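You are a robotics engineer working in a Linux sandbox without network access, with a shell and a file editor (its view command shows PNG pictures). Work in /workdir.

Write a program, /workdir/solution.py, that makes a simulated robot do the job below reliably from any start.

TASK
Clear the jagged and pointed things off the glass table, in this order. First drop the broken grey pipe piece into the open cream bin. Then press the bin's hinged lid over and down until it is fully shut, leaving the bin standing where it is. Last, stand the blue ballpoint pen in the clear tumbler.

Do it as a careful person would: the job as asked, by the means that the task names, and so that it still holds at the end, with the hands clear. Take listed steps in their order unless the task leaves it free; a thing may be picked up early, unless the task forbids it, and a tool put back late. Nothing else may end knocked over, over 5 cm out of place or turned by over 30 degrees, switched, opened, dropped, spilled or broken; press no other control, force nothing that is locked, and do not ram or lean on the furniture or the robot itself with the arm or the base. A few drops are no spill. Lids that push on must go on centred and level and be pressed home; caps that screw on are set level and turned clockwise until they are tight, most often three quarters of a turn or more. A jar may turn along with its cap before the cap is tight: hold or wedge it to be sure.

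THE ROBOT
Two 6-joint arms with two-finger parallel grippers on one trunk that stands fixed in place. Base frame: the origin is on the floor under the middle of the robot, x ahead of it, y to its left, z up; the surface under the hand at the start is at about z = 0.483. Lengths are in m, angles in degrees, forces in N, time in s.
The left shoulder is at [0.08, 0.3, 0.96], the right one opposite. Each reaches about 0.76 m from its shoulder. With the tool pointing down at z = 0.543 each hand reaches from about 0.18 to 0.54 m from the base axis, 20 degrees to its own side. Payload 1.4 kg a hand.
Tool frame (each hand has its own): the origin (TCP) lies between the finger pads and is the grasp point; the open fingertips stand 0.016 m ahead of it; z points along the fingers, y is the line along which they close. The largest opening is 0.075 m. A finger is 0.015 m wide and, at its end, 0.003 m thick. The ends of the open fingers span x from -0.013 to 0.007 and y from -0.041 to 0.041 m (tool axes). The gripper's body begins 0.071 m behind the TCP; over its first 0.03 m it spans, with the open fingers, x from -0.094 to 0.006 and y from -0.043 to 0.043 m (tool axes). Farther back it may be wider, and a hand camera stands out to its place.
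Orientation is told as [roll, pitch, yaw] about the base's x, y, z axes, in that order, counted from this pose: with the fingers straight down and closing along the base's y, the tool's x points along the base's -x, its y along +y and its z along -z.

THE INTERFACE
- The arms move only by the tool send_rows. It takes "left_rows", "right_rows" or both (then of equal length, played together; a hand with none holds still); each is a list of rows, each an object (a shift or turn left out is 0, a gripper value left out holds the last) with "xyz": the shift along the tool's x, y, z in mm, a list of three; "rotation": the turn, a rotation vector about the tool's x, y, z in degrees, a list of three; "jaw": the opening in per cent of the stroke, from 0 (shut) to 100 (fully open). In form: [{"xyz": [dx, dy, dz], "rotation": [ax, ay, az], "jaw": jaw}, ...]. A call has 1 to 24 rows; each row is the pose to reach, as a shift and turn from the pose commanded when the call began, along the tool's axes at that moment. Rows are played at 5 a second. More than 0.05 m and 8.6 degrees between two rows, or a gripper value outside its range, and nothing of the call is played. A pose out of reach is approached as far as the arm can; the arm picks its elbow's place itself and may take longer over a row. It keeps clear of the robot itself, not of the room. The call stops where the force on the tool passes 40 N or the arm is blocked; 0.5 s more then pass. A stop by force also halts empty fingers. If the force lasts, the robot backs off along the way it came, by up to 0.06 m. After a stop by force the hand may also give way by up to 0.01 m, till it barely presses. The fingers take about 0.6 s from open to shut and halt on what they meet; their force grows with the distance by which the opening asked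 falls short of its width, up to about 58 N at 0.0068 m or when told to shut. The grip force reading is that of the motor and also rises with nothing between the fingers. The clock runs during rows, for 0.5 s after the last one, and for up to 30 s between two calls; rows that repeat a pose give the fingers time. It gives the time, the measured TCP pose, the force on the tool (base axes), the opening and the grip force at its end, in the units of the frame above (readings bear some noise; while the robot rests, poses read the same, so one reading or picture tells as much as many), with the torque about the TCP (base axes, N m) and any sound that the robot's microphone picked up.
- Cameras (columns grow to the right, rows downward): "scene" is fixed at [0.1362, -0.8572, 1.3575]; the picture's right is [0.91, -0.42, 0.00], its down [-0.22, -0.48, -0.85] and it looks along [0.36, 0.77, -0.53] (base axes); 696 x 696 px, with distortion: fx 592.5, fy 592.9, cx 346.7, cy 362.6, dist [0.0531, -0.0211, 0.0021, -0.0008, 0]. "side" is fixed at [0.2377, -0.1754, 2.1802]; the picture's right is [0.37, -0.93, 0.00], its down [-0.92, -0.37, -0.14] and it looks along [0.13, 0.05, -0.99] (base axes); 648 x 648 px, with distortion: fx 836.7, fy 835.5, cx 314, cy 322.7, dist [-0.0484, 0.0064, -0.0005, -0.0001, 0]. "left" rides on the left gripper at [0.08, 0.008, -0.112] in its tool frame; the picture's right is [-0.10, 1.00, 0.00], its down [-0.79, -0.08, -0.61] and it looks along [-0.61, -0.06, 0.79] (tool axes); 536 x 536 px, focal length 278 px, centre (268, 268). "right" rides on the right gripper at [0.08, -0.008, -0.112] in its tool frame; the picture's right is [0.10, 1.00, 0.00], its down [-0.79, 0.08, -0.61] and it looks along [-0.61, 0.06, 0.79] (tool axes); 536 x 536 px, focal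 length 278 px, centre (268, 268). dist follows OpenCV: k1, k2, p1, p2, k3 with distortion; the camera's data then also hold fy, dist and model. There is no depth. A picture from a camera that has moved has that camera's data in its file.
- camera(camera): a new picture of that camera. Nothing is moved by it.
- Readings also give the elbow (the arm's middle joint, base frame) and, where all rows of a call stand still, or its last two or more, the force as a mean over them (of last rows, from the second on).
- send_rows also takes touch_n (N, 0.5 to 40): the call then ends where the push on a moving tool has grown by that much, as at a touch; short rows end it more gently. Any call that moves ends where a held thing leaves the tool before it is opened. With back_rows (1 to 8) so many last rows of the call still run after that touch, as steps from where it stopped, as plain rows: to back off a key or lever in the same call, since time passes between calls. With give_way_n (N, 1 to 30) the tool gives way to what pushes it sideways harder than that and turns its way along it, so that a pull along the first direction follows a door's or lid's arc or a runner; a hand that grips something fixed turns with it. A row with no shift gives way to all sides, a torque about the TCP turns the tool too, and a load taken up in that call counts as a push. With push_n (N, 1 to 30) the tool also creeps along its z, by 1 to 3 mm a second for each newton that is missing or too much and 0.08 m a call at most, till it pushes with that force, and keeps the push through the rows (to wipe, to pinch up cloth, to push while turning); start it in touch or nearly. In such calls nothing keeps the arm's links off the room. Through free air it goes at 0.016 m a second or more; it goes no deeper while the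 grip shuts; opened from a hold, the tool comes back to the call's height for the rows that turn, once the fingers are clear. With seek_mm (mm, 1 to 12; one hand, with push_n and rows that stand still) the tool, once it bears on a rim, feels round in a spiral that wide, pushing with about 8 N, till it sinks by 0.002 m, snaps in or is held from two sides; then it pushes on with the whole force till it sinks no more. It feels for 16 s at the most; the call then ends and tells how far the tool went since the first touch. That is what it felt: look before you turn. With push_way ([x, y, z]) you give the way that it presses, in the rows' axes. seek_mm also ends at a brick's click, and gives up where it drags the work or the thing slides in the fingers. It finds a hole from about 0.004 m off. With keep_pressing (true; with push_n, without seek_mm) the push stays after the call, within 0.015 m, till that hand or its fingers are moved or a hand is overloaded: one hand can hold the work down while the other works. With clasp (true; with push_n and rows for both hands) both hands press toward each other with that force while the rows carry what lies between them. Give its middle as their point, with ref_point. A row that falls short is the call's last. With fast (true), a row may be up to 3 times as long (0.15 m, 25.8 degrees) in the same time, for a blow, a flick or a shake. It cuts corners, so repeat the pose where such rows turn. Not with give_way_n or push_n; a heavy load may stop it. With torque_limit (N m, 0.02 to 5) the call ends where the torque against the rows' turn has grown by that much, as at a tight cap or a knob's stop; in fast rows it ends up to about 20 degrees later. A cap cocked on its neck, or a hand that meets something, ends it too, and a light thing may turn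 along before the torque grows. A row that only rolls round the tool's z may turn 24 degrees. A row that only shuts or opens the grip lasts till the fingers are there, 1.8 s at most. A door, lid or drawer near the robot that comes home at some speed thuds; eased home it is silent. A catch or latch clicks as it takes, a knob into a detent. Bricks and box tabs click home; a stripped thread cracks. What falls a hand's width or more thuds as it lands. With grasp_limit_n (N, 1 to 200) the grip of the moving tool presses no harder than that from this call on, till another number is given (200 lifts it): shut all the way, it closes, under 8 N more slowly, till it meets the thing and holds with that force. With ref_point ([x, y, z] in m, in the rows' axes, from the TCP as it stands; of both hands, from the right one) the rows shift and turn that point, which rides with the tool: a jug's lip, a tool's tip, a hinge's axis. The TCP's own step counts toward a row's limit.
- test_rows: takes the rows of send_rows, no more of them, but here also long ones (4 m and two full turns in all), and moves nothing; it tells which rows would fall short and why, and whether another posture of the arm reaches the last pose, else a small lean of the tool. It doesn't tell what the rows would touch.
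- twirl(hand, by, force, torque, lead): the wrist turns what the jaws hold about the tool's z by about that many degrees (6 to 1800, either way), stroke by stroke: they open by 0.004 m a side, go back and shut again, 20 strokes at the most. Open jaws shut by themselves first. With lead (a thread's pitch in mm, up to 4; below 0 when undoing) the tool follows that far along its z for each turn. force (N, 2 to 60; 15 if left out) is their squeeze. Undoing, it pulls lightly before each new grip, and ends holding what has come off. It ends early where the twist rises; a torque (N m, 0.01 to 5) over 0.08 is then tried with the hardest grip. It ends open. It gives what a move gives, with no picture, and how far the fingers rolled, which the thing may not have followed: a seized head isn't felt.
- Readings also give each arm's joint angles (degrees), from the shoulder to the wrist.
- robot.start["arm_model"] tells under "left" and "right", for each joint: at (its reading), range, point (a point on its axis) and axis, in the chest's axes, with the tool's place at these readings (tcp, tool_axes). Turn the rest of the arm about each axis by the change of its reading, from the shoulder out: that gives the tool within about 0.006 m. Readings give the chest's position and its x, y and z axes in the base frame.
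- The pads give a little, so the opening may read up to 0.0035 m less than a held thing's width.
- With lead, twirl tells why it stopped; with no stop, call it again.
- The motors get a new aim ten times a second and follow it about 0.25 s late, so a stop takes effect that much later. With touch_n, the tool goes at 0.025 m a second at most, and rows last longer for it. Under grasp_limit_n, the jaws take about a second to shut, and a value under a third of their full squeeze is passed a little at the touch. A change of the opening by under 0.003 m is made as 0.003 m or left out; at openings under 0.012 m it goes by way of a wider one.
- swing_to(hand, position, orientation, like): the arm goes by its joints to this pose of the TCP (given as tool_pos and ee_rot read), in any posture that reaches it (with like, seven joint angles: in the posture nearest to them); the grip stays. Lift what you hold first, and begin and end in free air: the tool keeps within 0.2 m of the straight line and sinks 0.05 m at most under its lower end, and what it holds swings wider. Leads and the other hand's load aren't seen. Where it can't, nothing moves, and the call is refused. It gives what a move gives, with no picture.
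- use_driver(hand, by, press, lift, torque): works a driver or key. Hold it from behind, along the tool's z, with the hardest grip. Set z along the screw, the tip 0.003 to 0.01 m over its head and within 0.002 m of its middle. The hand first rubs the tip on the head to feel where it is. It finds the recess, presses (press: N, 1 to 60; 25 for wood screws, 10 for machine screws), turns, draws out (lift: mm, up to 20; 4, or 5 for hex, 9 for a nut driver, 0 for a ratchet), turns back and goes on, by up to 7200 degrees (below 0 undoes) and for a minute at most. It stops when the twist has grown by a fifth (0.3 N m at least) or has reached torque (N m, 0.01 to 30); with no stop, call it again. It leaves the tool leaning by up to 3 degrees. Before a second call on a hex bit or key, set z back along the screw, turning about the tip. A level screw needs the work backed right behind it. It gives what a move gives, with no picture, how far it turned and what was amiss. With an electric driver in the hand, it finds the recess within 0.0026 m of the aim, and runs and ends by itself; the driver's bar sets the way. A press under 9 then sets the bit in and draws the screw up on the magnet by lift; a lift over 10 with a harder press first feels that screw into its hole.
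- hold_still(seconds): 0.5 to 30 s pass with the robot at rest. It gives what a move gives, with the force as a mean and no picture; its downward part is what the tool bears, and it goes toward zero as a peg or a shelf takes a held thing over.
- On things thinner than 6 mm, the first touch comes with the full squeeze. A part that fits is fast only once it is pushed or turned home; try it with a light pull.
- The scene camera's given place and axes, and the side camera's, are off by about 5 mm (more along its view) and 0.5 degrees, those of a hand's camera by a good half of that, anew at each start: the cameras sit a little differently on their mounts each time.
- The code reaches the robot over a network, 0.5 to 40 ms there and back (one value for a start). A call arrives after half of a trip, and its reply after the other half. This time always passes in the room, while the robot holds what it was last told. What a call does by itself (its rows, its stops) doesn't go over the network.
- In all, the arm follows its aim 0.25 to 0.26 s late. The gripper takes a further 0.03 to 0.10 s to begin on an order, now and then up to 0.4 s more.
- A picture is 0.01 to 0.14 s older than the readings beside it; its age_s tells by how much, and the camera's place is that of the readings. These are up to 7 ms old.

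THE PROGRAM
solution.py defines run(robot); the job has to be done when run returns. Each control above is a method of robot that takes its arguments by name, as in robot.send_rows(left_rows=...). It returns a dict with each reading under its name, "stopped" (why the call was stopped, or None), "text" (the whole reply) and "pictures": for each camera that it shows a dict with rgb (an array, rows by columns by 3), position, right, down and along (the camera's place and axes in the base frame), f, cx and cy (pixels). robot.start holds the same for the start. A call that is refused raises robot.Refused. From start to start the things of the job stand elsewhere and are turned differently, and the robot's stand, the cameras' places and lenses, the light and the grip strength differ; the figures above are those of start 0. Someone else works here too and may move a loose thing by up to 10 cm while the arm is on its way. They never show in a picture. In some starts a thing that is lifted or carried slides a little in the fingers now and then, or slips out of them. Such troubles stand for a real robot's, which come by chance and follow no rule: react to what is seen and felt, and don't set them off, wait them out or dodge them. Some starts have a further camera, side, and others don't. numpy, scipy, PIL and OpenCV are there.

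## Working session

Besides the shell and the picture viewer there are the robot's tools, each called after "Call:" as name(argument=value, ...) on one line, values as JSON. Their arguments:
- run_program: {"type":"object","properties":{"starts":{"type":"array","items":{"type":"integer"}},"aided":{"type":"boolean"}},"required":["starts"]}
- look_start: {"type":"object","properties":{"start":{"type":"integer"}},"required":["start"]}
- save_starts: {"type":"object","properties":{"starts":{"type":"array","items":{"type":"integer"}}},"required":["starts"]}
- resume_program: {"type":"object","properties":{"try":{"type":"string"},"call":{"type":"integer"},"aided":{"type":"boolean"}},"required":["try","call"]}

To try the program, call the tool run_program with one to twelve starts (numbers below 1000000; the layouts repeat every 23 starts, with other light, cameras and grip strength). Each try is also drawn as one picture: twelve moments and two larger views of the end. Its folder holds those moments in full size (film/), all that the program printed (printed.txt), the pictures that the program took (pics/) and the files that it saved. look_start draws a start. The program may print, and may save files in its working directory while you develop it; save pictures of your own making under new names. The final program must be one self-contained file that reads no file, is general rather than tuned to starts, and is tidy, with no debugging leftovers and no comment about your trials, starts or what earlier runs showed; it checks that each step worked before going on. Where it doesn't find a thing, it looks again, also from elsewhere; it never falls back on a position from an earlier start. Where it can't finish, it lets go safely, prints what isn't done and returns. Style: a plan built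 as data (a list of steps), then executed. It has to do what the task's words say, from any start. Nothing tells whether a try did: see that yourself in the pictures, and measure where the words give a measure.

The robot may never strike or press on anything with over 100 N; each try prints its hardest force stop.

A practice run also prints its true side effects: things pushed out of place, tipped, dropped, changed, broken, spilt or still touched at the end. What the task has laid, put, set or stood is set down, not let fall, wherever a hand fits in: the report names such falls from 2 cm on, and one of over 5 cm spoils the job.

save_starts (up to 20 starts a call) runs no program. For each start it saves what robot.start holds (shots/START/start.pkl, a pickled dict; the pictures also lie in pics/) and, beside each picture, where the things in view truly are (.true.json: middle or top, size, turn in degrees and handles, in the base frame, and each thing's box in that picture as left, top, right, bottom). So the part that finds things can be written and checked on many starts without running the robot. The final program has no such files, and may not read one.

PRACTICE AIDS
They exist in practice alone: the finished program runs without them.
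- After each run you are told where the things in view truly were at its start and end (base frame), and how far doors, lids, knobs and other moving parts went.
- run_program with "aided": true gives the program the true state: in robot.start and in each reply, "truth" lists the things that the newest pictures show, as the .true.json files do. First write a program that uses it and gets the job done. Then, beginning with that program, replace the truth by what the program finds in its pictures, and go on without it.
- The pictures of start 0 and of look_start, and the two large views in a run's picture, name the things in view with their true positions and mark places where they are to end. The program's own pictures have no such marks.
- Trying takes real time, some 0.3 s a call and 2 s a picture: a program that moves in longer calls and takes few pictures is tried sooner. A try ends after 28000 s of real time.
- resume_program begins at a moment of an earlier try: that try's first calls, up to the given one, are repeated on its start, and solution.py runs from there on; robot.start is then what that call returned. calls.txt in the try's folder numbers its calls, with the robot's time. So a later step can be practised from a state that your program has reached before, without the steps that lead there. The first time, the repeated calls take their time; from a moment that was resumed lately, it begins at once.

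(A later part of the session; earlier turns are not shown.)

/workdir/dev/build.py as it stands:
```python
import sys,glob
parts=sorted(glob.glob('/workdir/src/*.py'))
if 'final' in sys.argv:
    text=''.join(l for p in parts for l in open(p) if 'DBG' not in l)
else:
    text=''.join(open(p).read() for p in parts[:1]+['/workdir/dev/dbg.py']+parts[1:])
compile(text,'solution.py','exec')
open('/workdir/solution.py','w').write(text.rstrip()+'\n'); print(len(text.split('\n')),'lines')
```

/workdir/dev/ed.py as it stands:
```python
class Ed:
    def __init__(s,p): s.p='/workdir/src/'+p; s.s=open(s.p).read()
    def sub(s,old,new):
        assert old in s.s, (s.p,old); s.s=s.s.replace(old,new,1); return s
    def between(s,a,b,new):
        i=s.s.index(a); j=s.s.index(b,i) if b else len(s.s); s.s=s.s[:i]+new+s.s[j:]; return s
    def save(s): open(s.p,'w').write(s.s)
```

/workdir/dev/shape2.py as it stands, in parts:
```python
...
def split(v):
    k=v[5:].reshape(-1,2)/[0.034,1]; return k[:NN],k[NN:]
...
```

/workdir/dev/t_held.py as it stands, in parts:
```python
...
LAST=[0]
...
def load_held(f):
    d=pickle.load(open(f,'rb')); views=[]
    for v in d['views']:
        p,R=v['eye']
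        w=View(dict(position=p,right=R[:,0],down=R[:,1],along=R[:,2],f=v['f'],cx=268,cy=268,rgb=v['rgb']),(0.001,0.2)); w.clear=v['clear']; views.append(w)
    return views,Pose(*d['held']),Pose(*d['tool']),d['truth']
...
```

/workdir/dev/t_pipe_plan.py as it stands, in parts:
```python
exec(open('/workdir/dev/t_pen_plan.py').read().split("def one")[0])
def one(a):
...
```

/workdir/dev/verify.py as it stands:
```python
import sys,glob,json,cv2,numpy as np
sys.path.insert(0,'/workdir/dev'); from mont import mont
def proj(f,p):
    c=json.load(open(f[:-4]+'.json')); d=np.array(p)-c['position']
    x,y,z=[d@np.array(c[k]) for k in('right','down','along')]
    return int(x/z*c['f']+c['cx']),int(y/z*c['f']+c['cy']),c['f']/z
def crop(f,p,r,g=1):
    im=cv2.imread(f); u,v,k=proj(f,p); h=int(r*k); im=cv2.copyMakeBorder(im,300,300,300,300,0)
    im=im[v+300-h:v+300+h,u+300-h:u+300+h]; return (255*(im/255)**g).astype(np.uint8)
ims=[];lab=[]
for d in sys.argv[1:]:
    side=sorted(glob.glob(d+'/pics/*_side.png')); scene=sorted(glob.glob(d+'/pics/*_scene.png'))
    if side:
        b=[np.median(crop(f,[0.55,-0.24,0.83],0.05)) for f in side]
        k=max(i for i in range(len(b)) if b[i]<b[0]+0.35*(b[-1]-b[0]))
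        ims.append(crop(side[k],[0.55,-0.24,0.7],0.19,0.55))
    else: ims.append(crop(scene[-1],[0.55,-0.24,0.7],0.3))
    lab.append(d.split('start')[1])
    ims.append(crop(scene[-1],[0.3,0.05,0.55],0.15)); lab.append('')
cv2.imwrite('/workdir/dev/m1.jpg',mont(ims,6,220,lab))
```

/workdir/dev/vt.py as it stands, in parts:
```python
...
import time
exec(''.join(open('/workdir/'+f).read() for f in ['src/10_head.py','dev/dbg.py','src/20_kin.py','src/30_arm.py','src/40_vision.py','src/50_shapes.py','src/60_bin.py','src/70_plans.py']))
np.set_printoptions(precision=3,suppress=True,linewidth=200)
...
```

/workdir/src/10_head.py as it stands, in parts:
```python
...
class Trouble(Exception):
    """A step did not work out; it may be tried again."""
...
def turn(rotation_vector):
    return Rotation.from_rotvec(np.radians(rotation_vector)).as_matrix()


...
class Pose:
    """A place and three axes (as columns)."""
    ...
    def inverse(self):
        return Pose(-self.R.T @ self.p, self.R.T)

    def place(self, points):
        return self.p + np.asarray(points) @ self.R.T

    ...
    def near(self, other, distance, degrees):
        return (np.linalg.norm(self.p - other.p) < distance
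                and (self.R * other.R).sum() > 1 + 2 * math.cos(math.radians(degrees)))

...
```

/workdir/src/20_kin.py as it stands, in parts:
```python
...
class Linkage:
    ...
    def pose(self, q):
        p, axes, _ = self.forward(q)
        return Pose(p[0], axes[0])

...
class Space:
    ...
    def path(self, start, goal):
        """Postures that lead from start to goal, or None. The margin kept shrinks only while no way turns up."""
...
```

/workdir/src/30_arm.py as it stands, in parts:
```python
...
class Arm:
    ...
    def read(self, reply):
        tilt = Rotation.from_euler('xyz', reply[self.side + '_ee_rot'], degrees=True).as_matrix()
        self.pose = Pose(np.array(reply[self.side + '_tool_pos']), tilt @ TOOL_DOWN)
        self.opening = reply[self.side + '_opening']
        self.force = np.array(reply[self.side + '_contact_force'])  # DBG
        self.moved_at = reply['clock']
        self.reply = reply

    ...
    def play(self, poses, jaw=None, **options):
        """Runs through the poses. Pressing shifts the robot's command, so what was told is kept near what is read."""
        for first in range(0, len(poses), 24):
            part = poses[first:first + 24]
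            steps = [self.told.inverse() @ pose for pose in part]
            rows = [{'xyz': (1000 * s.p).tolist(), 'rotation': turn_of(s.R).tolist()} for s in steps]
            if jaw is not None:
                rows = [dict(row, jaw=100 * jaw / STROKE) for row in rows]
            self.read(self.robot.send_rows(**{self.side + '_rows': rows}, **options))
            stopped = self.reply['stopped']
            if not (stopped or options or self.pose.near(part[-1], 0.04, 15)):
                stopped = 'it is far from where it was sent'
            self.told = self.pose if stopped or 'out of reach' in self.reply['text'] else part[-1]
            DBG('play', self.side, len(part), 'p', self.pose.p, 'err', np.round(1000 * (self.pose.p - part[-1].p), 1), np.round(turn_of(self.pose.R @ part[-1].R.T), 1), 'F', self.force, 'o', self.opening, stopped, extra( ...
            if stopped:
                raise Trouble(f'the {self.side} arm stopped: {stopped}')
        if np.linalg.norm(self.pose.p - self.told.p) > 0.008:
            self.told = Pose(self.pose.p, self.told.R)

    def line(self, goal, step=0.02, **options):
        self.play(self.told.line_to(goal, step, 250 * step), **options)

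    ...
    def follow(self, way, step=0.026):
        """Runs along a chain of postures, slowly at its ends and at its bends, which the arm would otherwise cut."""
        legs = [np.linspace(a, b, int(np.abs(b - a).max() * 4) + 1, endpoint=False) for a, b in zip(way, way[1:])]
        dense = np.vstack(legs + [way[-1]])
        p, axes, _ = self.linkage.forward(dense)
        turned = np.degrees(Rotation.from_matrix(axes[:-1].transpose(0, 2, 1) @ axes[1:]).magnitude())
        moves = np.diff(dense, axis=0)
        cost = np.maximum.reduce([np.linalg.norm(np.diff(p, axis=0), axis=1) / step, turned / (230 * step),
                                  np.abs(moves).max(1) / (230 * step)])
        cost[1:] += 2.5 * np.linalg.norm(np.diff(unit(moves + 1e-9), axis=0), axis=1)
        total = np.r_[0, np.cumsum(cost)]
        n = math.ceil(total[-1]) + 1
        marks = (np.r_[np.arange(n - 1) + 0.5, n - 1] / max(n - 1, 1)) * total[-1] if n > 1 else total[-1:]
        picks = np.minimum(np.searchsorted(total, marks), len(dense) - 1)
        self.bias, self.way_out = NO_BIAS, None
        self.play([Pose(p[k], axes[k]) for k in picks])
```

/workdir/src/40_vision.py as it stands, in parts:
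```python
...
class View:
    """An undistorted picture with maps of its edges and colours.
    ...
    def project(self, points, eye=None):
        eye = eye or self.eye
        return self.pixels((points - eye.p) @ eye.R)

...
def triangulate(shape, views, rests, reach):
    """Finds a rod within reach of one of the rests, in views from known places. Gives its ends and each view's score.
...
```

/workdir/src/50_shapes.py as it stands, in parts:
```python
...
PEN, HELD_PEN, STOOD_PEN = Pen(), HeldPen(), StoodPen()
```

```bash
cd /workdir && python - <<'EOF'
import re,glob,numpy as np
for f in sorted(glob.glob('runs/01[6-9]*/log.txt')+glob.glob('runs/02[0-79]*/log.txt')):
    L=open(f).read().split('\n')
    for i,l in enumerate(L):
        m=re.match(r'play (\w+) (\d+) p \[[^]]*\] err \[([^]]*)\] \[([^]]*)\].* o \S+ (\w+)',l)
        if m and m.group(5)=='None' and np.linalg.norm(np.array(m.group(3).split(),float))>30 and m.group(2)!='8':
            print('==',f); print('\n'.join(x[:150] for x in L[i-2:i+2]))
EOF
```

```text
== runs/016_start17/log.txt
play right 10 p [ 0.55  -0.142  0.884] err [-1.1  0.6  9.1] [ 0.4 -0.6 -0.1] F [3.4 0.9 3. ] o 0.0 None ([], 83.5)
play right 8 p [ 0.551 -0.142  0.882] err [ 0.5  0.1 -2.6] [ 0.5 -0.9 -0.2] F [3.4 1.2 8. ] o 0.0 None ([], 85.6)
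play right 4 p [ 0.547 -0.143  0.901] err [ -3.8  -0.9 -31.1] [-0.3  1.1  0. ] F [-2.3 -1.2 -2.1] o 0.0 None ([], 87.0)
play right 3 p [ 0.553 -0.142  0.945] err [ 2.7  0.5 13.4] [ 0.2 -0.6  0.1] F [-7.  -1.5 -3.1] o 0.0 None ([], 88.1)
== runs/016_start19/log.txt
play right 10 p [ 0.562 -0.363  0.883] err [1.7 0.4 8.1] [-0.2 -0.6 -0. ] F [0.6 1.2 1.2] o 0.0 None ([], 108.9)
play right 8 p [ 0.562 -0.363  0.88 ] err [-0.1  0.1 -2.4] [-0.3 -0.8  0.2] F [3.5 1.  8.2] o 0.0 None ([], 111.0)
play right 4 p [ 0.558 -0.363  0.898] err [ -4.5   0.  -31.8] [ 0.1  1.2 -0.1] F [ 0.   0.  -1.8] o 0.0 None ([], 112.4)
play right 3 p [ 0.565 -0.363  0.943] err [ 2.6  0.2 12.3] [-0.  -0.3  0. ] F [-8.4  0.7 -2.9] o 0.0 None ([], 113.5)
== runs/016_start20/log.txt
play right 10 p [ 0.57  -0.11   0.887] err [ 3.4 -0.  11.7] [ 0.7 -1.  -0.1] F [8.4 1.9 5.2] o 0.0 None ([], 91.0)
play right 8 p [ 0.576 -0.106  0.884] err [ 5.8  4.1 -2.6] [ 1.7 -3.   0.1] F [ 1.7 -0.5  5.7] o 0.0 None ([], 93.1)
play right 4 p [ 0.57  -0.107  0.893] err [ -6.4  -1.6 -41.5] [-0.4  1.3  0. ] F [ 1.2  0.1 -2.9] o 0.0 None ([], 94.5)
play right 4 p [ 0.579 -0.105  0.952] err [ 2.7  1.2 18.1] [ 0.2 -0.8  0.1] F [-9.2 -4.1 -2.8] o 0.0 None ([], 95.8)
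== runs/016_start21/log.txt
play right 8 p [ 0.551 -0.147  0.886] err [ 2.3 -0.9 11. ] [ 0.7 -0.6 -0.2] F [ 2.4 -1.6  2.8] o 0.0 None ([], 181.0)
play right 8 p [ 0.554 -0.144  0.885] err [ 3.3  2.7 -1.3] [ 1.3 -1.9  0. ] F [2.2 0.  6.7] o 0.0 None ([], 183.1)
play right 5 p [ 0.549 -0.145  0.901] err [ -4.9  -0.7 -33.9] [-0.3  1.3  0. ] F [-0.6 -0.8 -3.4] o 0.0 None ([], 184.6)
play right 3 p [ 0.555 -0.143  0.951] err [ 1.3  0.8 15.6] [ 0.1 -0.5  0.1] F [-9.9 -3.8 -3.2] o 0.0 None ([], 185.7)
== runs/019_start17/log.txt
TROUBLE stand_pen the left arm is held back
===== recover
play left 12 p [0.337 0.146 0.715] err [-19.6   3.1 -26.9] [ 0.6  0.8 -0.1] F [ 0.6 -0.2 -2.6] o 0.0116 None ([], 201.7)
play left 3 p [0.356 0.142 0.742] err [-1.1 -1.4 -0.2] [0.6 0.3 0. ] F [-0.9 -1.3 -4.8] o 0.0116 None ([], 202.8)
== runs/019_start19/log.txt
play right 10 p [ 0.562 -0.362  0.882] err [1.4 1.5 7.9] [-0.2 -0.6  0.2] F [0.1 0.3 1.2] o 0.0 None ([], 130.6)
play right 8 p [ 0.563 -0.362  0.88 ] err [ 0.9 -0.6 -2. ] [-0.3 -0.9  0.3] F [4.  1.3 7.6] o 0.0 None ([], 132.8)
play right 5 p [ 0.559 -0.363  0.9  ] err [ -4.6  -0.8 -30.5] [0.2 1.2 0. ] F [-0.2 -0.2 -2.9] o 0.0 None ([], 134.3)
play right 3 p [ 0.565 -0.363  0.939] err [ 1.8 -0.8  8.5] [ 0.  -0.1  0. ] F [-4.2 -0.5 -2.4] o 0.0 None ([], 135.5)
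== runs/020_start1/log.txt
play right 10 p [ 0.539 -0.159  0.892] err [ 2.6 -1.3 17.1] [ 0.7 -1.  -0.2] F [ 1.7 -0.8  5.7] o 0.0 None ([], 88.0)
play right 8 p [ 0.539 -0.159  0.892] err [ 0.1  0.  -0.4] [ 0.7 -1.1 -0.1] F [4.9 0.2 8.7] o 0.0 None ([], 90.2)
play right 5 p [ 0.534 -0.16   0.908] err [ -4.4  -1.  -34. ] [-0.3  1.2 -0.1] F [ 0.4 -0.3 -3.4] o 0.0 None ([], 91.7)
play right 3 p [ 0.542 -0.158  0.958] err [ 3.4  0.6 15.8] [ 0.1 -0.9 -0.1] F [-6.2 -1.9 -2.1] o 0.0 None ([], 92.8)
== runs/021_start19/log.txt
play right 10 p [ 0.56  -0.36   0.883] err [1.4 0.2 8.1] [-0.5 -0.6  0.2] F [-1.   0.6  1.7] o 0.0 None ([], 99.4)
play right 8 p [ 0.56 -0.36  0.88] err [ 0.3  0.  -2.3] [-0.5 -0.8  0.3] F [ 4.9  0.9 10.2] o 0.0 None ([], 101.6)
play right 4 p [ 0.555 -0.36   0.899] err [ -4.8   0.2 -31.7] [0.2 1.4 0. ] F [ 0.   0.2 -1.8] o 0.0 None ([], 102.9)
play right 3 p [ 0.562 -0.36   0.94 ] err [2.3 0.3 9.9] [0.  0.  0.1] F [-8.3  0.4 -2.7] o 0.0 None ([], 104.0)
== runs/021_start20/log.txt
play right 10 p [ 0.566 -0.116  0.887] err [ 2.9 -0.3 12.4] [ 0.8 -1.   0. ] F [-0.8 -0.9  3.7] o 0.0 None ([], 78.8)
play right 8 p [ 0.572 -0.111  0.886] err [ 6.9  4.9 -1.8] [ 1.9 -2.9  0.3] F [3.5 0.7 7. ] o 0.0 None ([], 80.9)
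play right 5 p [ 0.562 -0.115  0.899] err [ -9.9  -4.4 -36.4] [-0.3  0.8 -0.1] F [ 3.8  1.2 -1.1] o 0.0 None ([], 82.5)
play right 4 p [ 0.571 -0.112  0.949] err [-1.1 -1.2 13.5] [ 0.1 -0.6 -0.1] F [-11.2  -2.6  -3.9] o 0.0 None ([], 83.8)
== runs/021_start8/log.txt
play right 8 p [ 0.54  -0.188  0.88 ] err [-2.7  1.   4.7] [ 0.5 -0.4  0. ] F [5.3 0.9 2. ] o 0.0 None ([], 181.0)
play right 8 p [ 0.54  -0.188  0.87 ] err [-2.4  1.2 -4.8] [ 0.4 -0.5  0.1] F [4.6 1.9 8.6] o 0.0 None ([], 183.1)
play right 4 p [ 0.535 -0.188  0.888] err [ -5.4   0.  -32.4] [-0.2  1.1  0.1] F [ 0.5 -0.8 -2.3] o 0.0 None ([], 184.4)
play right 3 p [ 0.541 -0.188  0.925] err [0.7 0.3 5.1] [-0.1  0.4  0. ] F [-3.  -1.5 -1.9] o 0.0 None ([], 185.5)
== runs/022_start103/log.txt
play right 8 p [ 0.547 -0.159  0.885] err [ 1.2 -1.6  9.6] [ 0.3 -1.  -0.1] F [ 2.1 -0.4  5.1] o 0.0 None ([], 136.0)
play right 8 p [ 0.548 -0.158  0.884] err [ 1.3  1.  -0.9] [ 0.6 -1.8 -0. ] F [ 3.3 -0.3  7.5] o 0.0 None ([], 138.2)
play right 5 p [ 0.544 -0.158  0.898] err [ -4.4  -0.8 -35.4] [-0.4  1.2  0. ] F [-2.6  0.2 -3. ] o 0.0 None ([], 139.7)
play right 3 p [ 0.55  -0.156  0.948] err [ 2.3  1.2 14.1] [-0.1 -0.2  0. ] F [-6.8 -2.1 -2.3] o 0.0 None ([], 140.8)
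== runs/022_start106/log.txt
play right 8 p [ 0.535 -0.143  0.883] err [ 1.9 -1.3  7.8] [ 0.3 -0.5 -0.1] F [-2.3 -1.4  0.7] o 0.0 None ([], 97.8)
play right 8 p [ 0.538 -0.141  0.878] err [ 2.6  1.9 -5.4] [ 0.7 -1.5  0. ] F [ 2.1 -0.3  6.8] o 0.0 None ([], 99.9)
play right 4 p [ 0.534 -0.141  0.893] err [ -3.8  -0.5 -34.5] [-0.3  1.   0.1] F [-2.3 -2.2 -2.9] o 0.0 None ([], 101.3)
play right 3 p [ 0.539 -0.14   0.932] err [1.4 0.6 4.2] [-0.1  0.4  0. ] F [-1.9 -0.7 -1.9] o 0.0 None ([], 102.4)
== runs/022_start112/log.txt
play right 8 p [ 0.571 -0.1    0.885] err [ 1.5 -1.3 10.5] [ 0.5 -1.  -0.1] F [ 1.3 -0.7  1.8] o 0.0 None ([], 143.8)
play right 8 p [ 0.577 -0.096  0.882] err [ 6.1  4.5 -3. ] [ 1.6 -2.7  0.1] F [7.2 1.4 6.9] o 0.0 None ([], 145.9)
play right 5 p [ 0.569 -0.101  0.898] err [ -8.2  -4.7 -34.5] [-0.2  1.  -0.1] F [10.2  2.4 -0.7] o 0.0 None ([], 147.6)
play right 3 p [ 0.578 -0.096  0.947] err [ 0.9 -0.1 14.6] [ 0.3 -0.7  0.1] F [-12.1  -3.9  -3.1] o 0.0 None ([], 148.7)
== runs/023_start101/log.txt
play right 8 p [ 0.544 -0.151  0.881] err [ 0.6 -0.6  5.4] [ 0.3 -0.6 -0.1] F [-7.1 -2.8 -0.1] o 0.0 None ([], 86.7)
play right 8 p [ 0.549 -0.147  0.875] err [6.3 2.7 0.1] [ 1.1 -2.1 -0. ] F [ 2.2 -0.1  5.9] o 0.0 None ([], 88.8)
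play right 5 p [ 0.548 -0.149  0.895] err [ -0.9  -1.9 -30. ] [-0.3  1.2 -0.2] F [-0.9 -1.2 -2.1] o 0.0 None ([], 90.3)
play right 3 p [ 0.548 -0.148  0.923] err [-1.3 -0.4 -2.5] [-0.4  1.4  0. ] F [-0.3 -0.9 -2.5] o 0.0 None ([], 91.4)
== runs/023_start102/log.txt
play right 10 p [ 0.544 -0.144  0.886] err [ 1.8 -0.8 10.9] [ 0.4 -0.6 -0.1] F [2.1 0.2 4.6] o 0.0 None ([], 85.1)
play right 8 p [ 0.545 -0.144  0.885] err [ 0.3 -0.1 -0.7] [ 0.5 -0.9 -0. ] F [4.9 0.6 8.6] o 0.0 None ([], 87.2)
play right 5 p [ 0.541 -0.145  0.905] err [ -3.9  -1.3 -30.1] [-0.3  1.1 -0.1] F [-3.6 -0.8 -4.4] o 0.0 None ([], 88.8)
play right 3 p [ 0.547 -0.143  0.948] err [ 2.2  0.7 12.7] [ 0.1 -0.5 -0. ] F [-3.8 -2.  -1.2] o 0.0 None ([], 89.9)
== runs/023_start105/log.txt
play right 10 p [ 0.565 -0.154  0.883] err [ 1.1 -1.7  7.5] [ 0.3 -0.5 -0.1] F [-4.3 -1.7  0.3] o 0.0 None ([], 88.3)
play right 8 p [ 0.572 -0.15   0.879] err [8.5 2.6 4.3] [ 1.4 -2.5  0.1] F [ 1.5 -0.9  4.8] o 0.0 None ([], 90.4)
play right 5 p [ 0.561 -0.153  0.896] err [-11.4  -3.3 -32.9] [-0.2  1.3 -0.1] F [ 0.7  0.2 -2.4] o 0.0 None ([], 92.0)
play right 3 p [ 0.575 -0.15   0.944] err [ 2.9  0.  14.2] [ 0.3 -0.7 -0. ] F [-6.9 -1.4 -2.7] o 0.0 None ([], 93.1)
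== runs/023_start109/log.txt
play right 8 p [ 0.537 -0.145  0.883] err [-2.   0.4  7.9] [ 0.5 -0.5 -0.1] F [-0.3 -0.5  2.2] o 0.0 None ([], 82.0)
play right 8 p [ 0.538 -0.145  0.882] err [ 0.5 -0.2 -0.9] [ 0.5 -0.7 -0. ] F [4.2 1.3 9. ] o 0.0 None ([], 84.1)
play right 5 p [ 0.534 -0.147  0.902] err [ -3.9  -2.3 -29.9] [-0.3  1.4 -0.1] F [ 1.1  0.4 -2.7] o 0.0 None ([], 85.6)
play right 3 p [ 0.54  -0.145  0.942] err [2.  0.2 9.3] [-0.   0.1 -0. ] F [3.5 1.1 0.2] o 0.0 None ([], 86.7)
== runs/023_start112/log.txt
play right 8 p [ 0.569 -0.098  0.884] err [2.8 0.8 8.7] [ 0.7 -0.9 -0.1] F [-1.9 -1.3  0.8] o 0.0 None ([], 90.5)
play right 8 p [ 0.573 -0.094  0.881] err [ 4.8  4.3 -2.3] [ 1.4 -2.4  0.1] F [3.4 0.7 7.6] o 0.0 None ([], 92.6)
play right 5 p [ 0.57  -0.095  0.892] err [ -3.3  -0.9 -39. ] [-0.3  1.1  0.1] F [-3.2 -1.7 -3.4] o 0.0 None ([], 94.2)
play right 4 p [ 0.575 -0.093  0.945] err [ 1.3  0.8 13.7] [ 0.2 -0.5  0. ] F [-13.1  -4.2  -3. ] o 0.0 None ([], 95.5)
== runs/027_start46010/log.txt
play right 8 p [ 0.547 -0.147  0.887] err [ 2.5 -0.5 12. ] [ 0.6 -0.8 -0. ] F [7.  0.6 5.4] o 0.0 None ([], 87.2)
play right 8 p [ 0.549 -0.145  0.885] err [ 1.9  1.8 -1.7] [ 1.  -1.8  0. ] F [ 3.3 -0.3  6.7] o 0.0 None ([], 89.4)
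play right 5 p [ 0.545 -0.146  0.903] err [ -3.6  -1.  -32.5] [-0.3  1.   0.1] F [ 9.7  2.8 -0.4] o 0.0 None ([], 91.0)
play right 3 p [ 0.55  -0.145  0.944] err [0.6 0.4 8.4] [ 0.1 -0.3  0. ] F [-4.8 -1.6 -2.8] o 0.0 None ([], 92.1)
```

```bash
cd /workdir && cat > dev/e.py <<'EOF'
import sys; sys.path.insert(0,'/workdir/dev')
from ed import Ed
Ed('30_arm.py').sub("""            if not (stopped or options or self.pose.near(part[-1], 0.04, 15)):
""","""            if not (stopped or 'push_n' in options or self.pose.near(part[-1], 0.07, 15)):
""").sub("""        self.play([Pose(p[k], axes[k]) for k in picks])
""","""        self.play([Pose(p[k], axes[k]) for k in picks])
        if not self.pose.near(Pose(p[-1], axes[-1]), 0.04, 15):
            raise Trouble(f'the {self.side} arm fell short')
""").save()
EOF
python dev/e.py; python - <<'EOF'
import re,glob,numpy as np
R=[]
for f in sorted(glob.glob('runs/019*/log.txt')+glob.glob('runs/02[0-79]*/log.txt')):
    for l in open(f):
        m=re.match(r'  pen \[([^]]*)\] \[[^]]*\] ERR \[([^]]*)\]',l)
        if m: s=np.array(m.group(1).split(),float); R.append((round(s.sum(),2),s.tolist(),m.group(2),f[5:-8]))
R.sort(); print(len(R)); [print(r) for r in R[:14]]
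EOF
ls dev/*.py | tr '\n' ' '; ls runs/02*/held*.pkl | wc -l
```

```text
111
(np.float64(0.92), [0.344, 0.579], ' 1.  9. -4.', '027_start46009')
(np.float64(0.94), [0.475, 0.463], '-15.  14. -10.', '019_start17')
(np.float64(0.97), [0.328, 0.642], ' 3.  9. -6.', '027_start46009')
(np.float64(0.97), [0.343, 0.627], ' 1.  8. -2.', '027_start46009')
(np.float64(0.98), [0.399, 0.585], '13.  7. -2.', '022_start107')
(np.float64(0.98), [0.477, 0.507], ' 2. -3. -4.', '019_start16')
(np.float64(1.0), [0.483, 0.517], '-12.   8.  -6.', '019_start17')
(np.float64(1.01), [0.396, 0.618], '15.  2. -1.', '027_start46010')
(np.float64(1.02), [0.489, 0.531], ' 3. -2. -3.', '019_start16')
(np.float64(1.02), [0.596, 0.424], '-1.  7. -5.', '021_start19')
(np.float64(1.06), [0.619, 0.438], ' 20.  14. -10.', '022_start104')
(np.float64(1.07), [0.532, 0.542], ' 3. -5. -4.', '023_start109')
(np.float64(1.1), [0.695, 0.402], '12.  6. -3.', '021_start8')
(np.float64(1.11), [0.499, 0.612], '  3. -11.   0.', '023_start109')
dev/base0.py dev/bin_geo.py dev/build.py dev/common.py dev/dbg.py dev/e.py dev/ed.py dev/exp_hand.py dev/exp_lid.py dev/exp_view.py dev/geo.py dev/kin0.py dev/lib1.py dev/lint.py dev/mont.py dev/shape.py dev/shape2.py dev/t_held.py dev/t_hull.py dev/t_inbin.py dev/t_nod.py dev/t_pen.py dev/t_pen_plan.py dev/t_pipe_parts.py dev/t_pipe_plan.py dev/t_pipe_rests.py dev/t_reach.py dev/t_replay.py dev/t_rest.py dev/t_rough.py dev/t_survey.py dev/t_survey2.py dev/t_tight.py dev/t_up.py dev/t_why.py dev/verify.py dev/vt.py 87
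```

```bash
cd /workdir && cat dev/t_held.py | head -40
```

```text
exec(open('/workdir/dev/vt.py').read())
import glob
LAST=[0]
def DBG_SEEN(v,s): LAST[0]=s
def load_held(f):
    d=pickle.load(open(f,'rb')); views=[]
    for v in d['views']:
        p,R=v['eye']
        w=View(dict(position=p,right=R[:,0],down=R[:,1],along=R[:,2],f=v['f'],cx=268,cy=268,rgb=v['rgb']),(0.001,0.2)); w.clear=v['clear']; views.append(w)
    return views,Pose(*d['held']),Pose(*d['tool']),d['truth']
if __name__=='__main__':
    ims=[]
    for f in sys.argv[1:]:
        views,held,tool,T=load_held(f)
        grip=np.array([held.inverse().p[0],0,0])
        def swung(angle):
            axes=turn([0,angle,0])@held.R
            return Pose(held.place(grip)-axes@grip,axes)
        t=time.time()
        ends,sc=triangulate(HELD_PEN,views,[swung(a) for a in range(-42,43,6)],0.045)
        tp=T['ballpoint pen']; w=tool.place(ends); d=unit(w[1]-w[0])
        print(f[5:],np.round(sc,2),np.round(1000*(w.mean(0)-tp['centre'])),d,round(bearing(d)),tp['yaw'],round(np.degrees(np.arcsin(abs(d[2])))),tp['tilt'],round(time.time()-t,1))
        ims.append(np.vstack([draw(PEN,v,s,260) for v,s in zip(views,LAST[0])]))
    rows=[np.hstack(ims[i:i+6]+[ims[0]*0]*(6-len(ims[i:i+6]))) for i in range(0,len(ims),6)]
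    cv2.imwrite('dev/m1.jpg',np.vstack(rows))
```

```bash
cd /workdir && cat > dev/t_held_false.py <<'EOF'
exec(open('/workdir/dev/t_held.py').read().split("if __name__")[0])
from multiprocessing import Pool
def one(f):
    views,held,tool,T=load_held(f)
    grip=np.array([held.inverse().p[0],0,0])
    def swung(angle):
        axes=turn([0,angle,0])@held.R
        return Pose(held.place(grip)-axes@grip,axes)
    rests=[swung(a) for a in range(-42,43,6)]
    ends,sc=triangulate(HELD_PEN,views,rests,0.045); out=[sum(sc)]
    seen=LAST[0]; gone=[]
    for v,s in zip(views,seen):
        mask=np.zeros(v.clear.shape,np.uint8); a,b=v.project(s.pose.place([[-0.074,0,0],[0.074,0,0]]))
        cv2.line(mask,a.astype(int).tolist(),b.astype(int).tolist(),1,int(0.016*278/np.linalg.norm(s.pose.p-v.eye.p)))
        p,R=v.eye.p,v.eye.R
        w=View(dict(position=p,right=R[:,0],down=R[:,1],along=R[:,2],f=v.focal[0],cx=268,cy=268,rgb=cv2.inpaint(v.rgb.astype(np.uint8),mask,3,cv2.INPAINT_TELEA)),(0.001,0.2)); w.clear=v.clear; gone.append(w)
    out.append(sum(triangulate(HELD_PEN,gone,rests,0.045)[1]))
    for k in (0,1):
        e,s=triangulate(HELD_PEN,[gone[j] if j==k else views[j] for j in (0,1)],rests,0.045); out+=[sum(s),1000*np.linalg.norm(e.mean(0)-ends.mean(0))]
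    return out
with Pool(2) as p: r=np.array(p.map(one,sorted(glob.glob('runs/02*/held*.pkl'))[::2]))
for name,c in zip(['true','gone','first gone','err','second gone','err'],r.T): print(name,np.percentile(c,[0,10,50,90,100]).round(2))
EOF
OMP_NUM_THREADS=1 OPENBLAS_NUM_THREADS=1 timeout 560 python dev/t_held_false.py
```

```text
true [0.97 1.16 1.34 1.46 1.53]
gone [0.11 0.16 0.31 0.58 0.72]
first gone [0.62 0.67 0.86 1.15 1.38]
err [ 0.29  2.4   6.75 21.64 45.32]
second gone [0.43 0.54 0.72 0.87 1.08]
err [ 1.4   2.81  7.8  44.9  72.96]
```

```bash
cd /workdir && export OMP_NUM_THREADS=1 OPENBLAS_NUM_THREADS=1 && timeout 575 python dev/t_pen_plan.py 1,2,3,4,5,6,7,8,9,10 2>&1 | grep -E 'NO|^n |ins -' | cut -c1-170
```

```text
16 3 left  m 0.064 along 0.038 skew -0 el 52 elbow 33 cant 10 clear 35 ins 0.021 clear -1000 NO POSTS t 0
17 3 left  m 0.075 along 0.042 skew 0 el 67 elbow 44 cant -5 clear 10 ins 0.050 clear -1000 NO POSTS t 0
n 230 el<45 105 pick<10 9 ins<10 16 no ins 0
```

```bash
cd /workdir && python dev/build.py final && python dev/lint.py && awk 'length>120{print FNR": "length}' solution.py; grep -c DBG solution.py
```

```text
1774 lines
unused def run
unused arg patches eye
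unused arg patches eye
0
```

Call:
run_program(starts=[46015,46016,46017,46018,46019,46020,46021,46022])

```text
start 46015: the program ran to its end; ended at 200 s after 91 calls; force stops 0; side effects: none; picture: runs/030_start46015/film.png
truly, at the start (base frame, m): broken pipe piece middle [0.274, -0.157, 0.51], turned 113.0 degrees; pedal bin lid middle [0.55, -0.378, 0.957], turned to 94.0 degrees (shut 0.0, open 94.0); ballpoint pen middle [0.42, 0.039, 0.488], turned -57.0 degrees; tumbler top [0.306, -0.012, 0.495], turned -130.0 degrees; mobile phone middle [0.564, 0.383, 0.584], turned 160.0 degrees; pedal bin middle [0.55, -0.23, 0.656], turned 180.0 degrees
truly, at the end (base frame, m): pedal bin lid middle [0.55, -0.229, 0.846], turned to -0.0 degrees (shut 0.0, open 94.0); ballpoint pen middle [0.294, -0.016, 0.551], turned 32.0 degrees; tumbler top [0.306, -0.012, 0.495], turned -130.0 degrees
truly, parts that move: pedal bin lid turns from 0 (shut) to 94 (open) degrees: 94 at the start, -0 to 94 on the way, -0 at the end; pedal turns from 0 (shut) to 6 (open) degrees: -0 at the start, -0 to -0 on the way, -0 at the end
The job is done.

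start 46016: the program ran to its end; ended at 253 s after 107 calls; force stops 0; side effects: none; picture: runs/030_start46016/film.png
truly, at the start (base frame, m): broken pipe piece middle [0.298, -0.137, 0.51], turned 166.0 degrees; pedal bin lid middle [0.55, -0.378, 0.957], turned to 94.0 degrees (shut 0.0, open 94.0); ballpoint pen middle [0.429, 0.092, 0.488], turned 69.0 degrees; tumbler top [0.331, 0.113, 0.495], turned -14.0 degrees; mobile phone middle [0.564, 0.383, 0.584], turned 160.0 degrees; pedal bin middle [0.55, -0.23, 0.656], turned 180.0 degrees; tumbler middle [0.331, 0.113, 0.529], turned -14.0 degrees
truly, at the end (base frame, m): pedal bin lid middle [0.55, -0.229, 0.846], turned to -0.0 degrees (shut 0.0, open 94.0); ballpoint pen middle [0.338, 0.104, 0.551], turned 142.0 degrees; tumbler top [0.331, 0.113, 0.495], turned -14.0 degrees; mobile phone middle [0.564, 0.383, 0.584], turned 160.0 degrees
truly, parts that move: pedal bin lid turns from 0 (shut) to 94 (open) degrees: 94 at the start, -0 to 94 on the way, -0 at the end; pedal turns from 0 (shut) to 6 (open) degrees: -0 at the start, -0 to -0 on the way, -0 at the end
take_pipe: the pipe piece is no longer where it was seen
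The job is done.

start 46017: the program ran to its end; ended at 318 s after 140 calls; force stops 0; side effects: none; picture: runs/030_start46017/film.png
truly, at the start (base frame, m): broken pipe piece middle [0.425, -0.05, 0.51], turned -86.0 degrees; pedal bin lid middle [0.55, -0.378, 0.957], turned to 94.0 degrees (shut 0.0, open 94.0); ballpoint pen middle [0.453, 0.123, 0.488], turned -121.0 degrees; tumbler top [0.321, 0.137, 0.495], turned 139.0 degrees; mobile phone middle [0.564, 0.383, 0.584], turned 160.0 degrees; pedal bin middle [0.55, -0.23, 0.656], turned 180.0 degrees; tumbler middle [0.321, 0.137, 0.529], turned 139.0 degrees
truly, at the end (base frame, m): pedal bin lid middle [0.55, -0.229, 0.846], turned to -0.0 degrees (shut 0.0, open 94.0); ballpoint pen middle [0.321, 0.161, 0.56], turned 88.0 degrees; tumbler top [0.321, 0.137, 0.495], turned 139.0 degrees; plastic bag middle [0.184, 0.52, 0.412]
truly, parts that move: pedal bin lid turns from 0 (shut) to 94 (open) degrees: 94 at the start, -0 to 94 on the way, -0 at the end; pedal turns from 0 (shut) to 6 (open) degrees: -0 at the start, -0 to -0 on the way, -0 at the end
stand_pen: the pen cannot be brought into the tumbler in view of the other hand
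stand_pen: the pen cannot be brought into the tumbler in view of the other hand
take_pen: the pen is no longer where it was seen
The job is done.

start 46018: the program ran to its end; ended at 370 s after 136 calls; force stops 0; side effects: none; picture: runs/030_start46018/film.png
truly, at the start (base frame, m): broken pipe piece middle [0.298, -0.166, 0.51], turned 90.0 degrees; pedal bin lid middle [0.55, -0.428, 0.957], turned to 94.0 degrees (shut 0.0, open 94.0); ballpoint pen middle [0.346, 0.029, 0.488], turned 12.0 degrees; tumbler top [0.33, -0.062, 0.495], turned -103.0 degrees; mobile phone middle [0.564, 0.333, 0.584], turned 160.0 degrees; pedal bin middle [0.55, -0.28, 0.656], turned 180.0 degrees; pedal middle [0.55, -0.13, 0.522], turned to -0.0 degrees (shut 0.0, open 6.0); tumbler middle [0.33, -0.062, 0.529], turned -103.0 degrees
truly, at the end (base frame, m): pedal bin lid middle [0.55, -0.279, 0.846], turned to -0.0 degrees (shut 0.0, open 94.0); ballpoint pen middle [0.327, -0.073, 0.551], turned 83.0 degrees; tumbler top [0.33, -0.062, 0.495], turned -103.0 degrees
truly, parts that move: pedal bin lid turns from 0 (shut) to 94 (open) degrees: 94 at the start, -0 to 94 on the way, -0 at the end; pedal turns from 0 (shut) to 6 (open) degrees: -0 at the start, -0 to -0 on the way, -0 at the end
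take_pipe: the pipe piece is no longer where it was seen
take_pen: the pen is no longer where it was seen
take_pen: the pen is no longer where it was seen
stand_pen: the tumbler is no longer where it was seen
The job is done.

start 46019: the program ran to its end; ended at 278 s after 115 calls; force stops 0; side effects: none; picture: runs/030_start46019/film.png
truly, at the start (base frame, m): broken pipe piece middle [0.29, -0.213, 0.51], turned -172.0 degrees; bin top [0.567, -0.285, 0.507], turned -3.0 degrees; pedal bin lid middle [0.575, -0.137, 0.957], turned to 94.0 degrees (shut 0.0, open 94.0); ballpoint pen middle [0.401, -0.051, 0.488], turned 147.0 degrees; tumbler top [0.223, -0.012, 0.495], turned -11.0 degrees; mobile phone middle [0.564, 0.333, 0.584], turned 160.0 degrees; pedal bin middle [0.567, -0.285, 0.656], turned -3.0 degrees; pedal middle [0.559, -0.435, 0.522], turned to -0.0 degrees (shut 0.0, open 6.0)
truly, at the end (base frame, m): pedal bin lid middle [0.567, -0.286, 0.846], turned to -0.0 degrees (shut 0.0, open 94.0); ballpoint pen middle [0.22, -0.002, 0.552], turned -81.0 degrees; tumbler top [0.223, -0.012, 0.495], turned -11.0 degrees
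truly, parts that move: pedal bin lid turns from 0 (shut) to 94 (open) degrees: 94 at the start, -0 to 94 on the way, -0 at the end; pedal turns from 0 (shut) to 6 (open) degrees: -0 at the start, -0 to -0 on the way, -0 at the end
take_pen: the pen is no longer where it was seen
The job is done.

start 46020: the program ran to its end; ended at 222 s after 99 calls; force stops 0; side effects: none; picture: runs/030_start46020/film.png
truly, at the start (base frame, m): broken pipe piece middle [0.288, -0.144, 0.51], turned 72.0 degrees; pedal bin lid middle [0.567, -0.333, 0.957], turned to 94.0 degrees (shut 0.0, open 94.0); ballpoint pen middle [0.439, -0.016, 0.488], turned -7.0 degrees; tumbler top [0.246, 0.096, 0.495], turned 69.0 degrees; mobile phone middle [0.564, 0.383, 0.584], turned 160.0 degrees; pedal bin middle [0.571, -0.185, 0.656], turned 179.0 degrees; tumbler middle [0.246, 0.096, 0.529], turned 69.0 degrees
truly, at the end (base frame, m): pedal bin lid middle [0.571, -0.184, 0.846], turned to -0.0 degrees (shut 0.0, open 94.0); ballpoint pen middle [0.243, 0.106, 0.551], turned -64.0 degrees; tumbler top [0.246, 0.096, 0.495], turned 69.0 degrees
truly, parts that move: pedal bin lid turns from 0 (shut) to 94 (open) degrees: 94 at the start, 0 to 94 on the way, -0 at the end; pedal turns from 0 (shut) to 6 (open) degrees: -0 at the start, -0 to -0 on the way, -0 at the end
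The job is done.

start 46021: the program ran to its end; ended at 391 s after 162 calls; force stops 0; side effects: none; picture: runs/030_start46021/film.png
truly, at the start (base frame, m): broken pipe piece middle [0.297, -0.226, 0.51], turned 116.0 degrees; bin top [0.55, -0.23, 0.507], turned 180.0 degrees; pedal bin lid middle [0.55, -0.378, 0.957], turned to 94.0 degrees (shut 0.0, open 94.0); ballpoint pen middle [0.349, 0.142, 0.488], turned -8.0 degrees; tumbler top [0.35, 0.035, 0.495], turned 150.0 degrees; mobile phone middle [0.564, 0.383, 0.584], turned 160.0 degrees; pedal bin middle [0.55, -0.23, 0.656], turned 180.0 degrees
truly, at the end (base frame, m): pedal bin lid middle [0.55, -0.229, 0.846], turned to -0.0 degrees (shut 0.0, open 94.0); ballpoint pen middle [0.357, 0.012, 0.558], turned -78.0 degrees; tumbler top [0.35, 0.035, 0.495], turned 150.0 degrees
truly, parts that move: pedal bin lid turns from 0 (shut) to 94 (open) degrees: 94 at the start, -0 to 94 on the way, -0 at the end; pedal turns from 0 (shut) to 6 (open) degrees: -0 at the start, -0 to -0 on the way, -0 at the end
stand_pen: the pen is not seen over the tumbler
stand_pen: the pen is not seen over the tumbler
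stand_pen: the pen is not seen over the tumbler
The job is done.

start 46022: the program ran to its end; ended at 245 s after 111 calls; force stops 0; side effects: none; picture: runs/030_start46022/film.png
truly, at the start (base frame, m): broken pipe piece middle [0.326, -0.134, 0.51], turned 96.0 degrees; pedal bin lid middle [0.55, -0.378, 0.957], turned to 94.0 degrees (shut 0.0, open 94.0); ballpoint pen middle [0.438, 0.022, 0.488], turned -135.0 degrees; tumbler top [0.243, 0.082, 0.495], turned 62.0 degrees; mobile phone middle [0.564, 0.383, 0.584], turned 160.0 degrees; pedal bin middle [0.55, -0.23, 0.656], turned 180.0 degrees
truly, at the end (base frame, m): pedal bin lid middle [0.55, -0.229, 0.846], turned to -0.0 degrees (shut 0.0, open 94.0); ballpoint pen middle [0.244, 0.071, 0.551], turned 113.0 degrees; tumbler top [0.243, 0.082, 0.495], turned 62.0 degrees
truly, parts that move: pedal bin lid turns from 0 (shut) to 94 (open) degrees: 94 at the start, -0 to 94 on the way, -0 at the end; pedal turns from 0 (shut) to 6 (open) degrees: -0 at the start, -0 to -0 on the way, -0 at the end
take_pen: the pen is no longer where it was seen
The job is done.
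```

```bash
cd /workdir; ls runs | tail -5; wc -l solution.py; python dev/verify.py runs/030_*
```

```text
030_start46018
030_start46019
030_start46020
030_start46021
030_start46022
1773 solution.py
```

View /workdir/dev/m1.jpg

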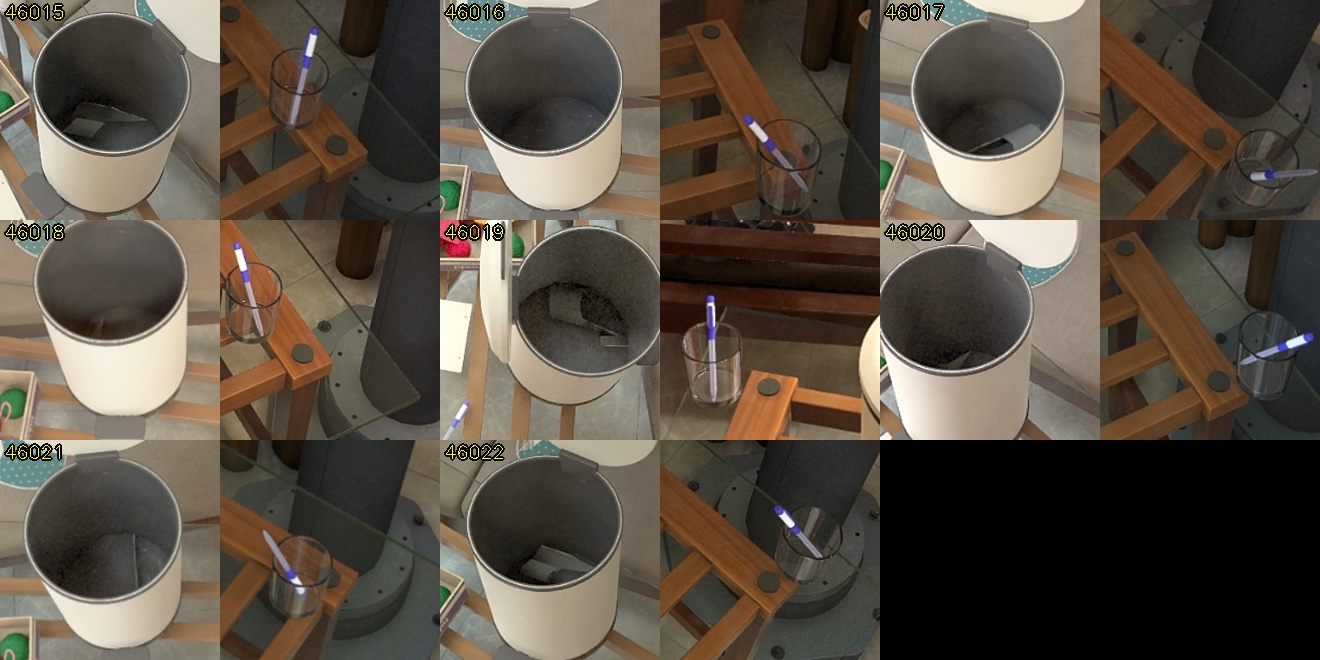

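```bash
cd /workdir; cat dev/verify.py; for d in runs/030_*; do echo == $d; cat $d/printed.txt; done
```

```text
import sys,glob,json,cv2,numpy as np
sys.path.insert(0,'/workdir/dev'); from mont import mont
def proj(f,p):
    c=json.load(open(f[:-4]+'.json')); d=np.array(p)-c['position']
    x,y,z=[d@np.array(c[k]) for k in('right','down','along')]
    return int(x/z*c['f']+c['cx']),int(y/z*c['f']+c['cy']),c['f']/z
def crop(f,p,r,g=1):
    im=cv2.imread(f); u,v,k=proj(f,p); h=int(r*k); im=cv2.copyMakeBorder(im,300,300,300,300,0)
    im=im[v+300-h:v+300+h,u+300-h:u+300+h]; return (255*(im/255)**g).astype(np.uint8)
ims=[];lab=[]
for d in sys.argv[1:]:
    side=sorted(glob.glob(d+'/pics/*_side.png')); scene=sorted(glob.glob(d+'/pics/*_scene.png'))
    if side:
        b=[np.median(crop(f,[0.55,-0.24,0.83],0.05)) for f in side]
        k=max(i for i in range(len(b)) if b[i]<b[0]+0.35*(b[-1]-b[0]))
        ims.append(crop(side[k],[0.55,-0.24,0.7],0.19,0.55))
    else: ims.append(crop(scene[-1],[0.55,-0.24,0.7],0.3))
    lab.append(d.split('start')[1])
    ims.append(crop(scene[-1],[0.3,0.05,0.55],0.15)); lab.append('')
cv2.imwrite('/workdir/dev/m1.jpg',mont(ims,6,220,lab))
== runs/030_start46015
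The job is done.
== runs/030_start46016
take_pipe: the pipe piece is no longer where it was seen
The job is done.
== runs/030_start46017
stand_pen: the pen cannot be brought into the tumbler in view of the other hand
stand_pen: the pen cannot be brought into the tumbler in view of the other hand
take_pen: the pen is no longer where it was seen
The job is done.
== runs/030_start46018
take_pipe: the pipe piece is no longer where it was seen
take_pen: the pen is no longer where it was seen
take_pen: the pen is no longer where it was seen
stand_pen: the tumbler is no longer where it was seen
The job is done.
== runs/030_start46019
take_pen: the pen is no longer where it was seen
The job is done.
== runs/030_start46020
The job is done.
== runs/030_start46021
stand_pen: the pen is not seen over the tumbler
stand_pen: the pen is not seen over the tumbler
stand_pen: the pen is not seen over the tumbler
The job is done.
== runs/030_start46022
take_pen: the pen is no longer where it was seen
The job is done.
```

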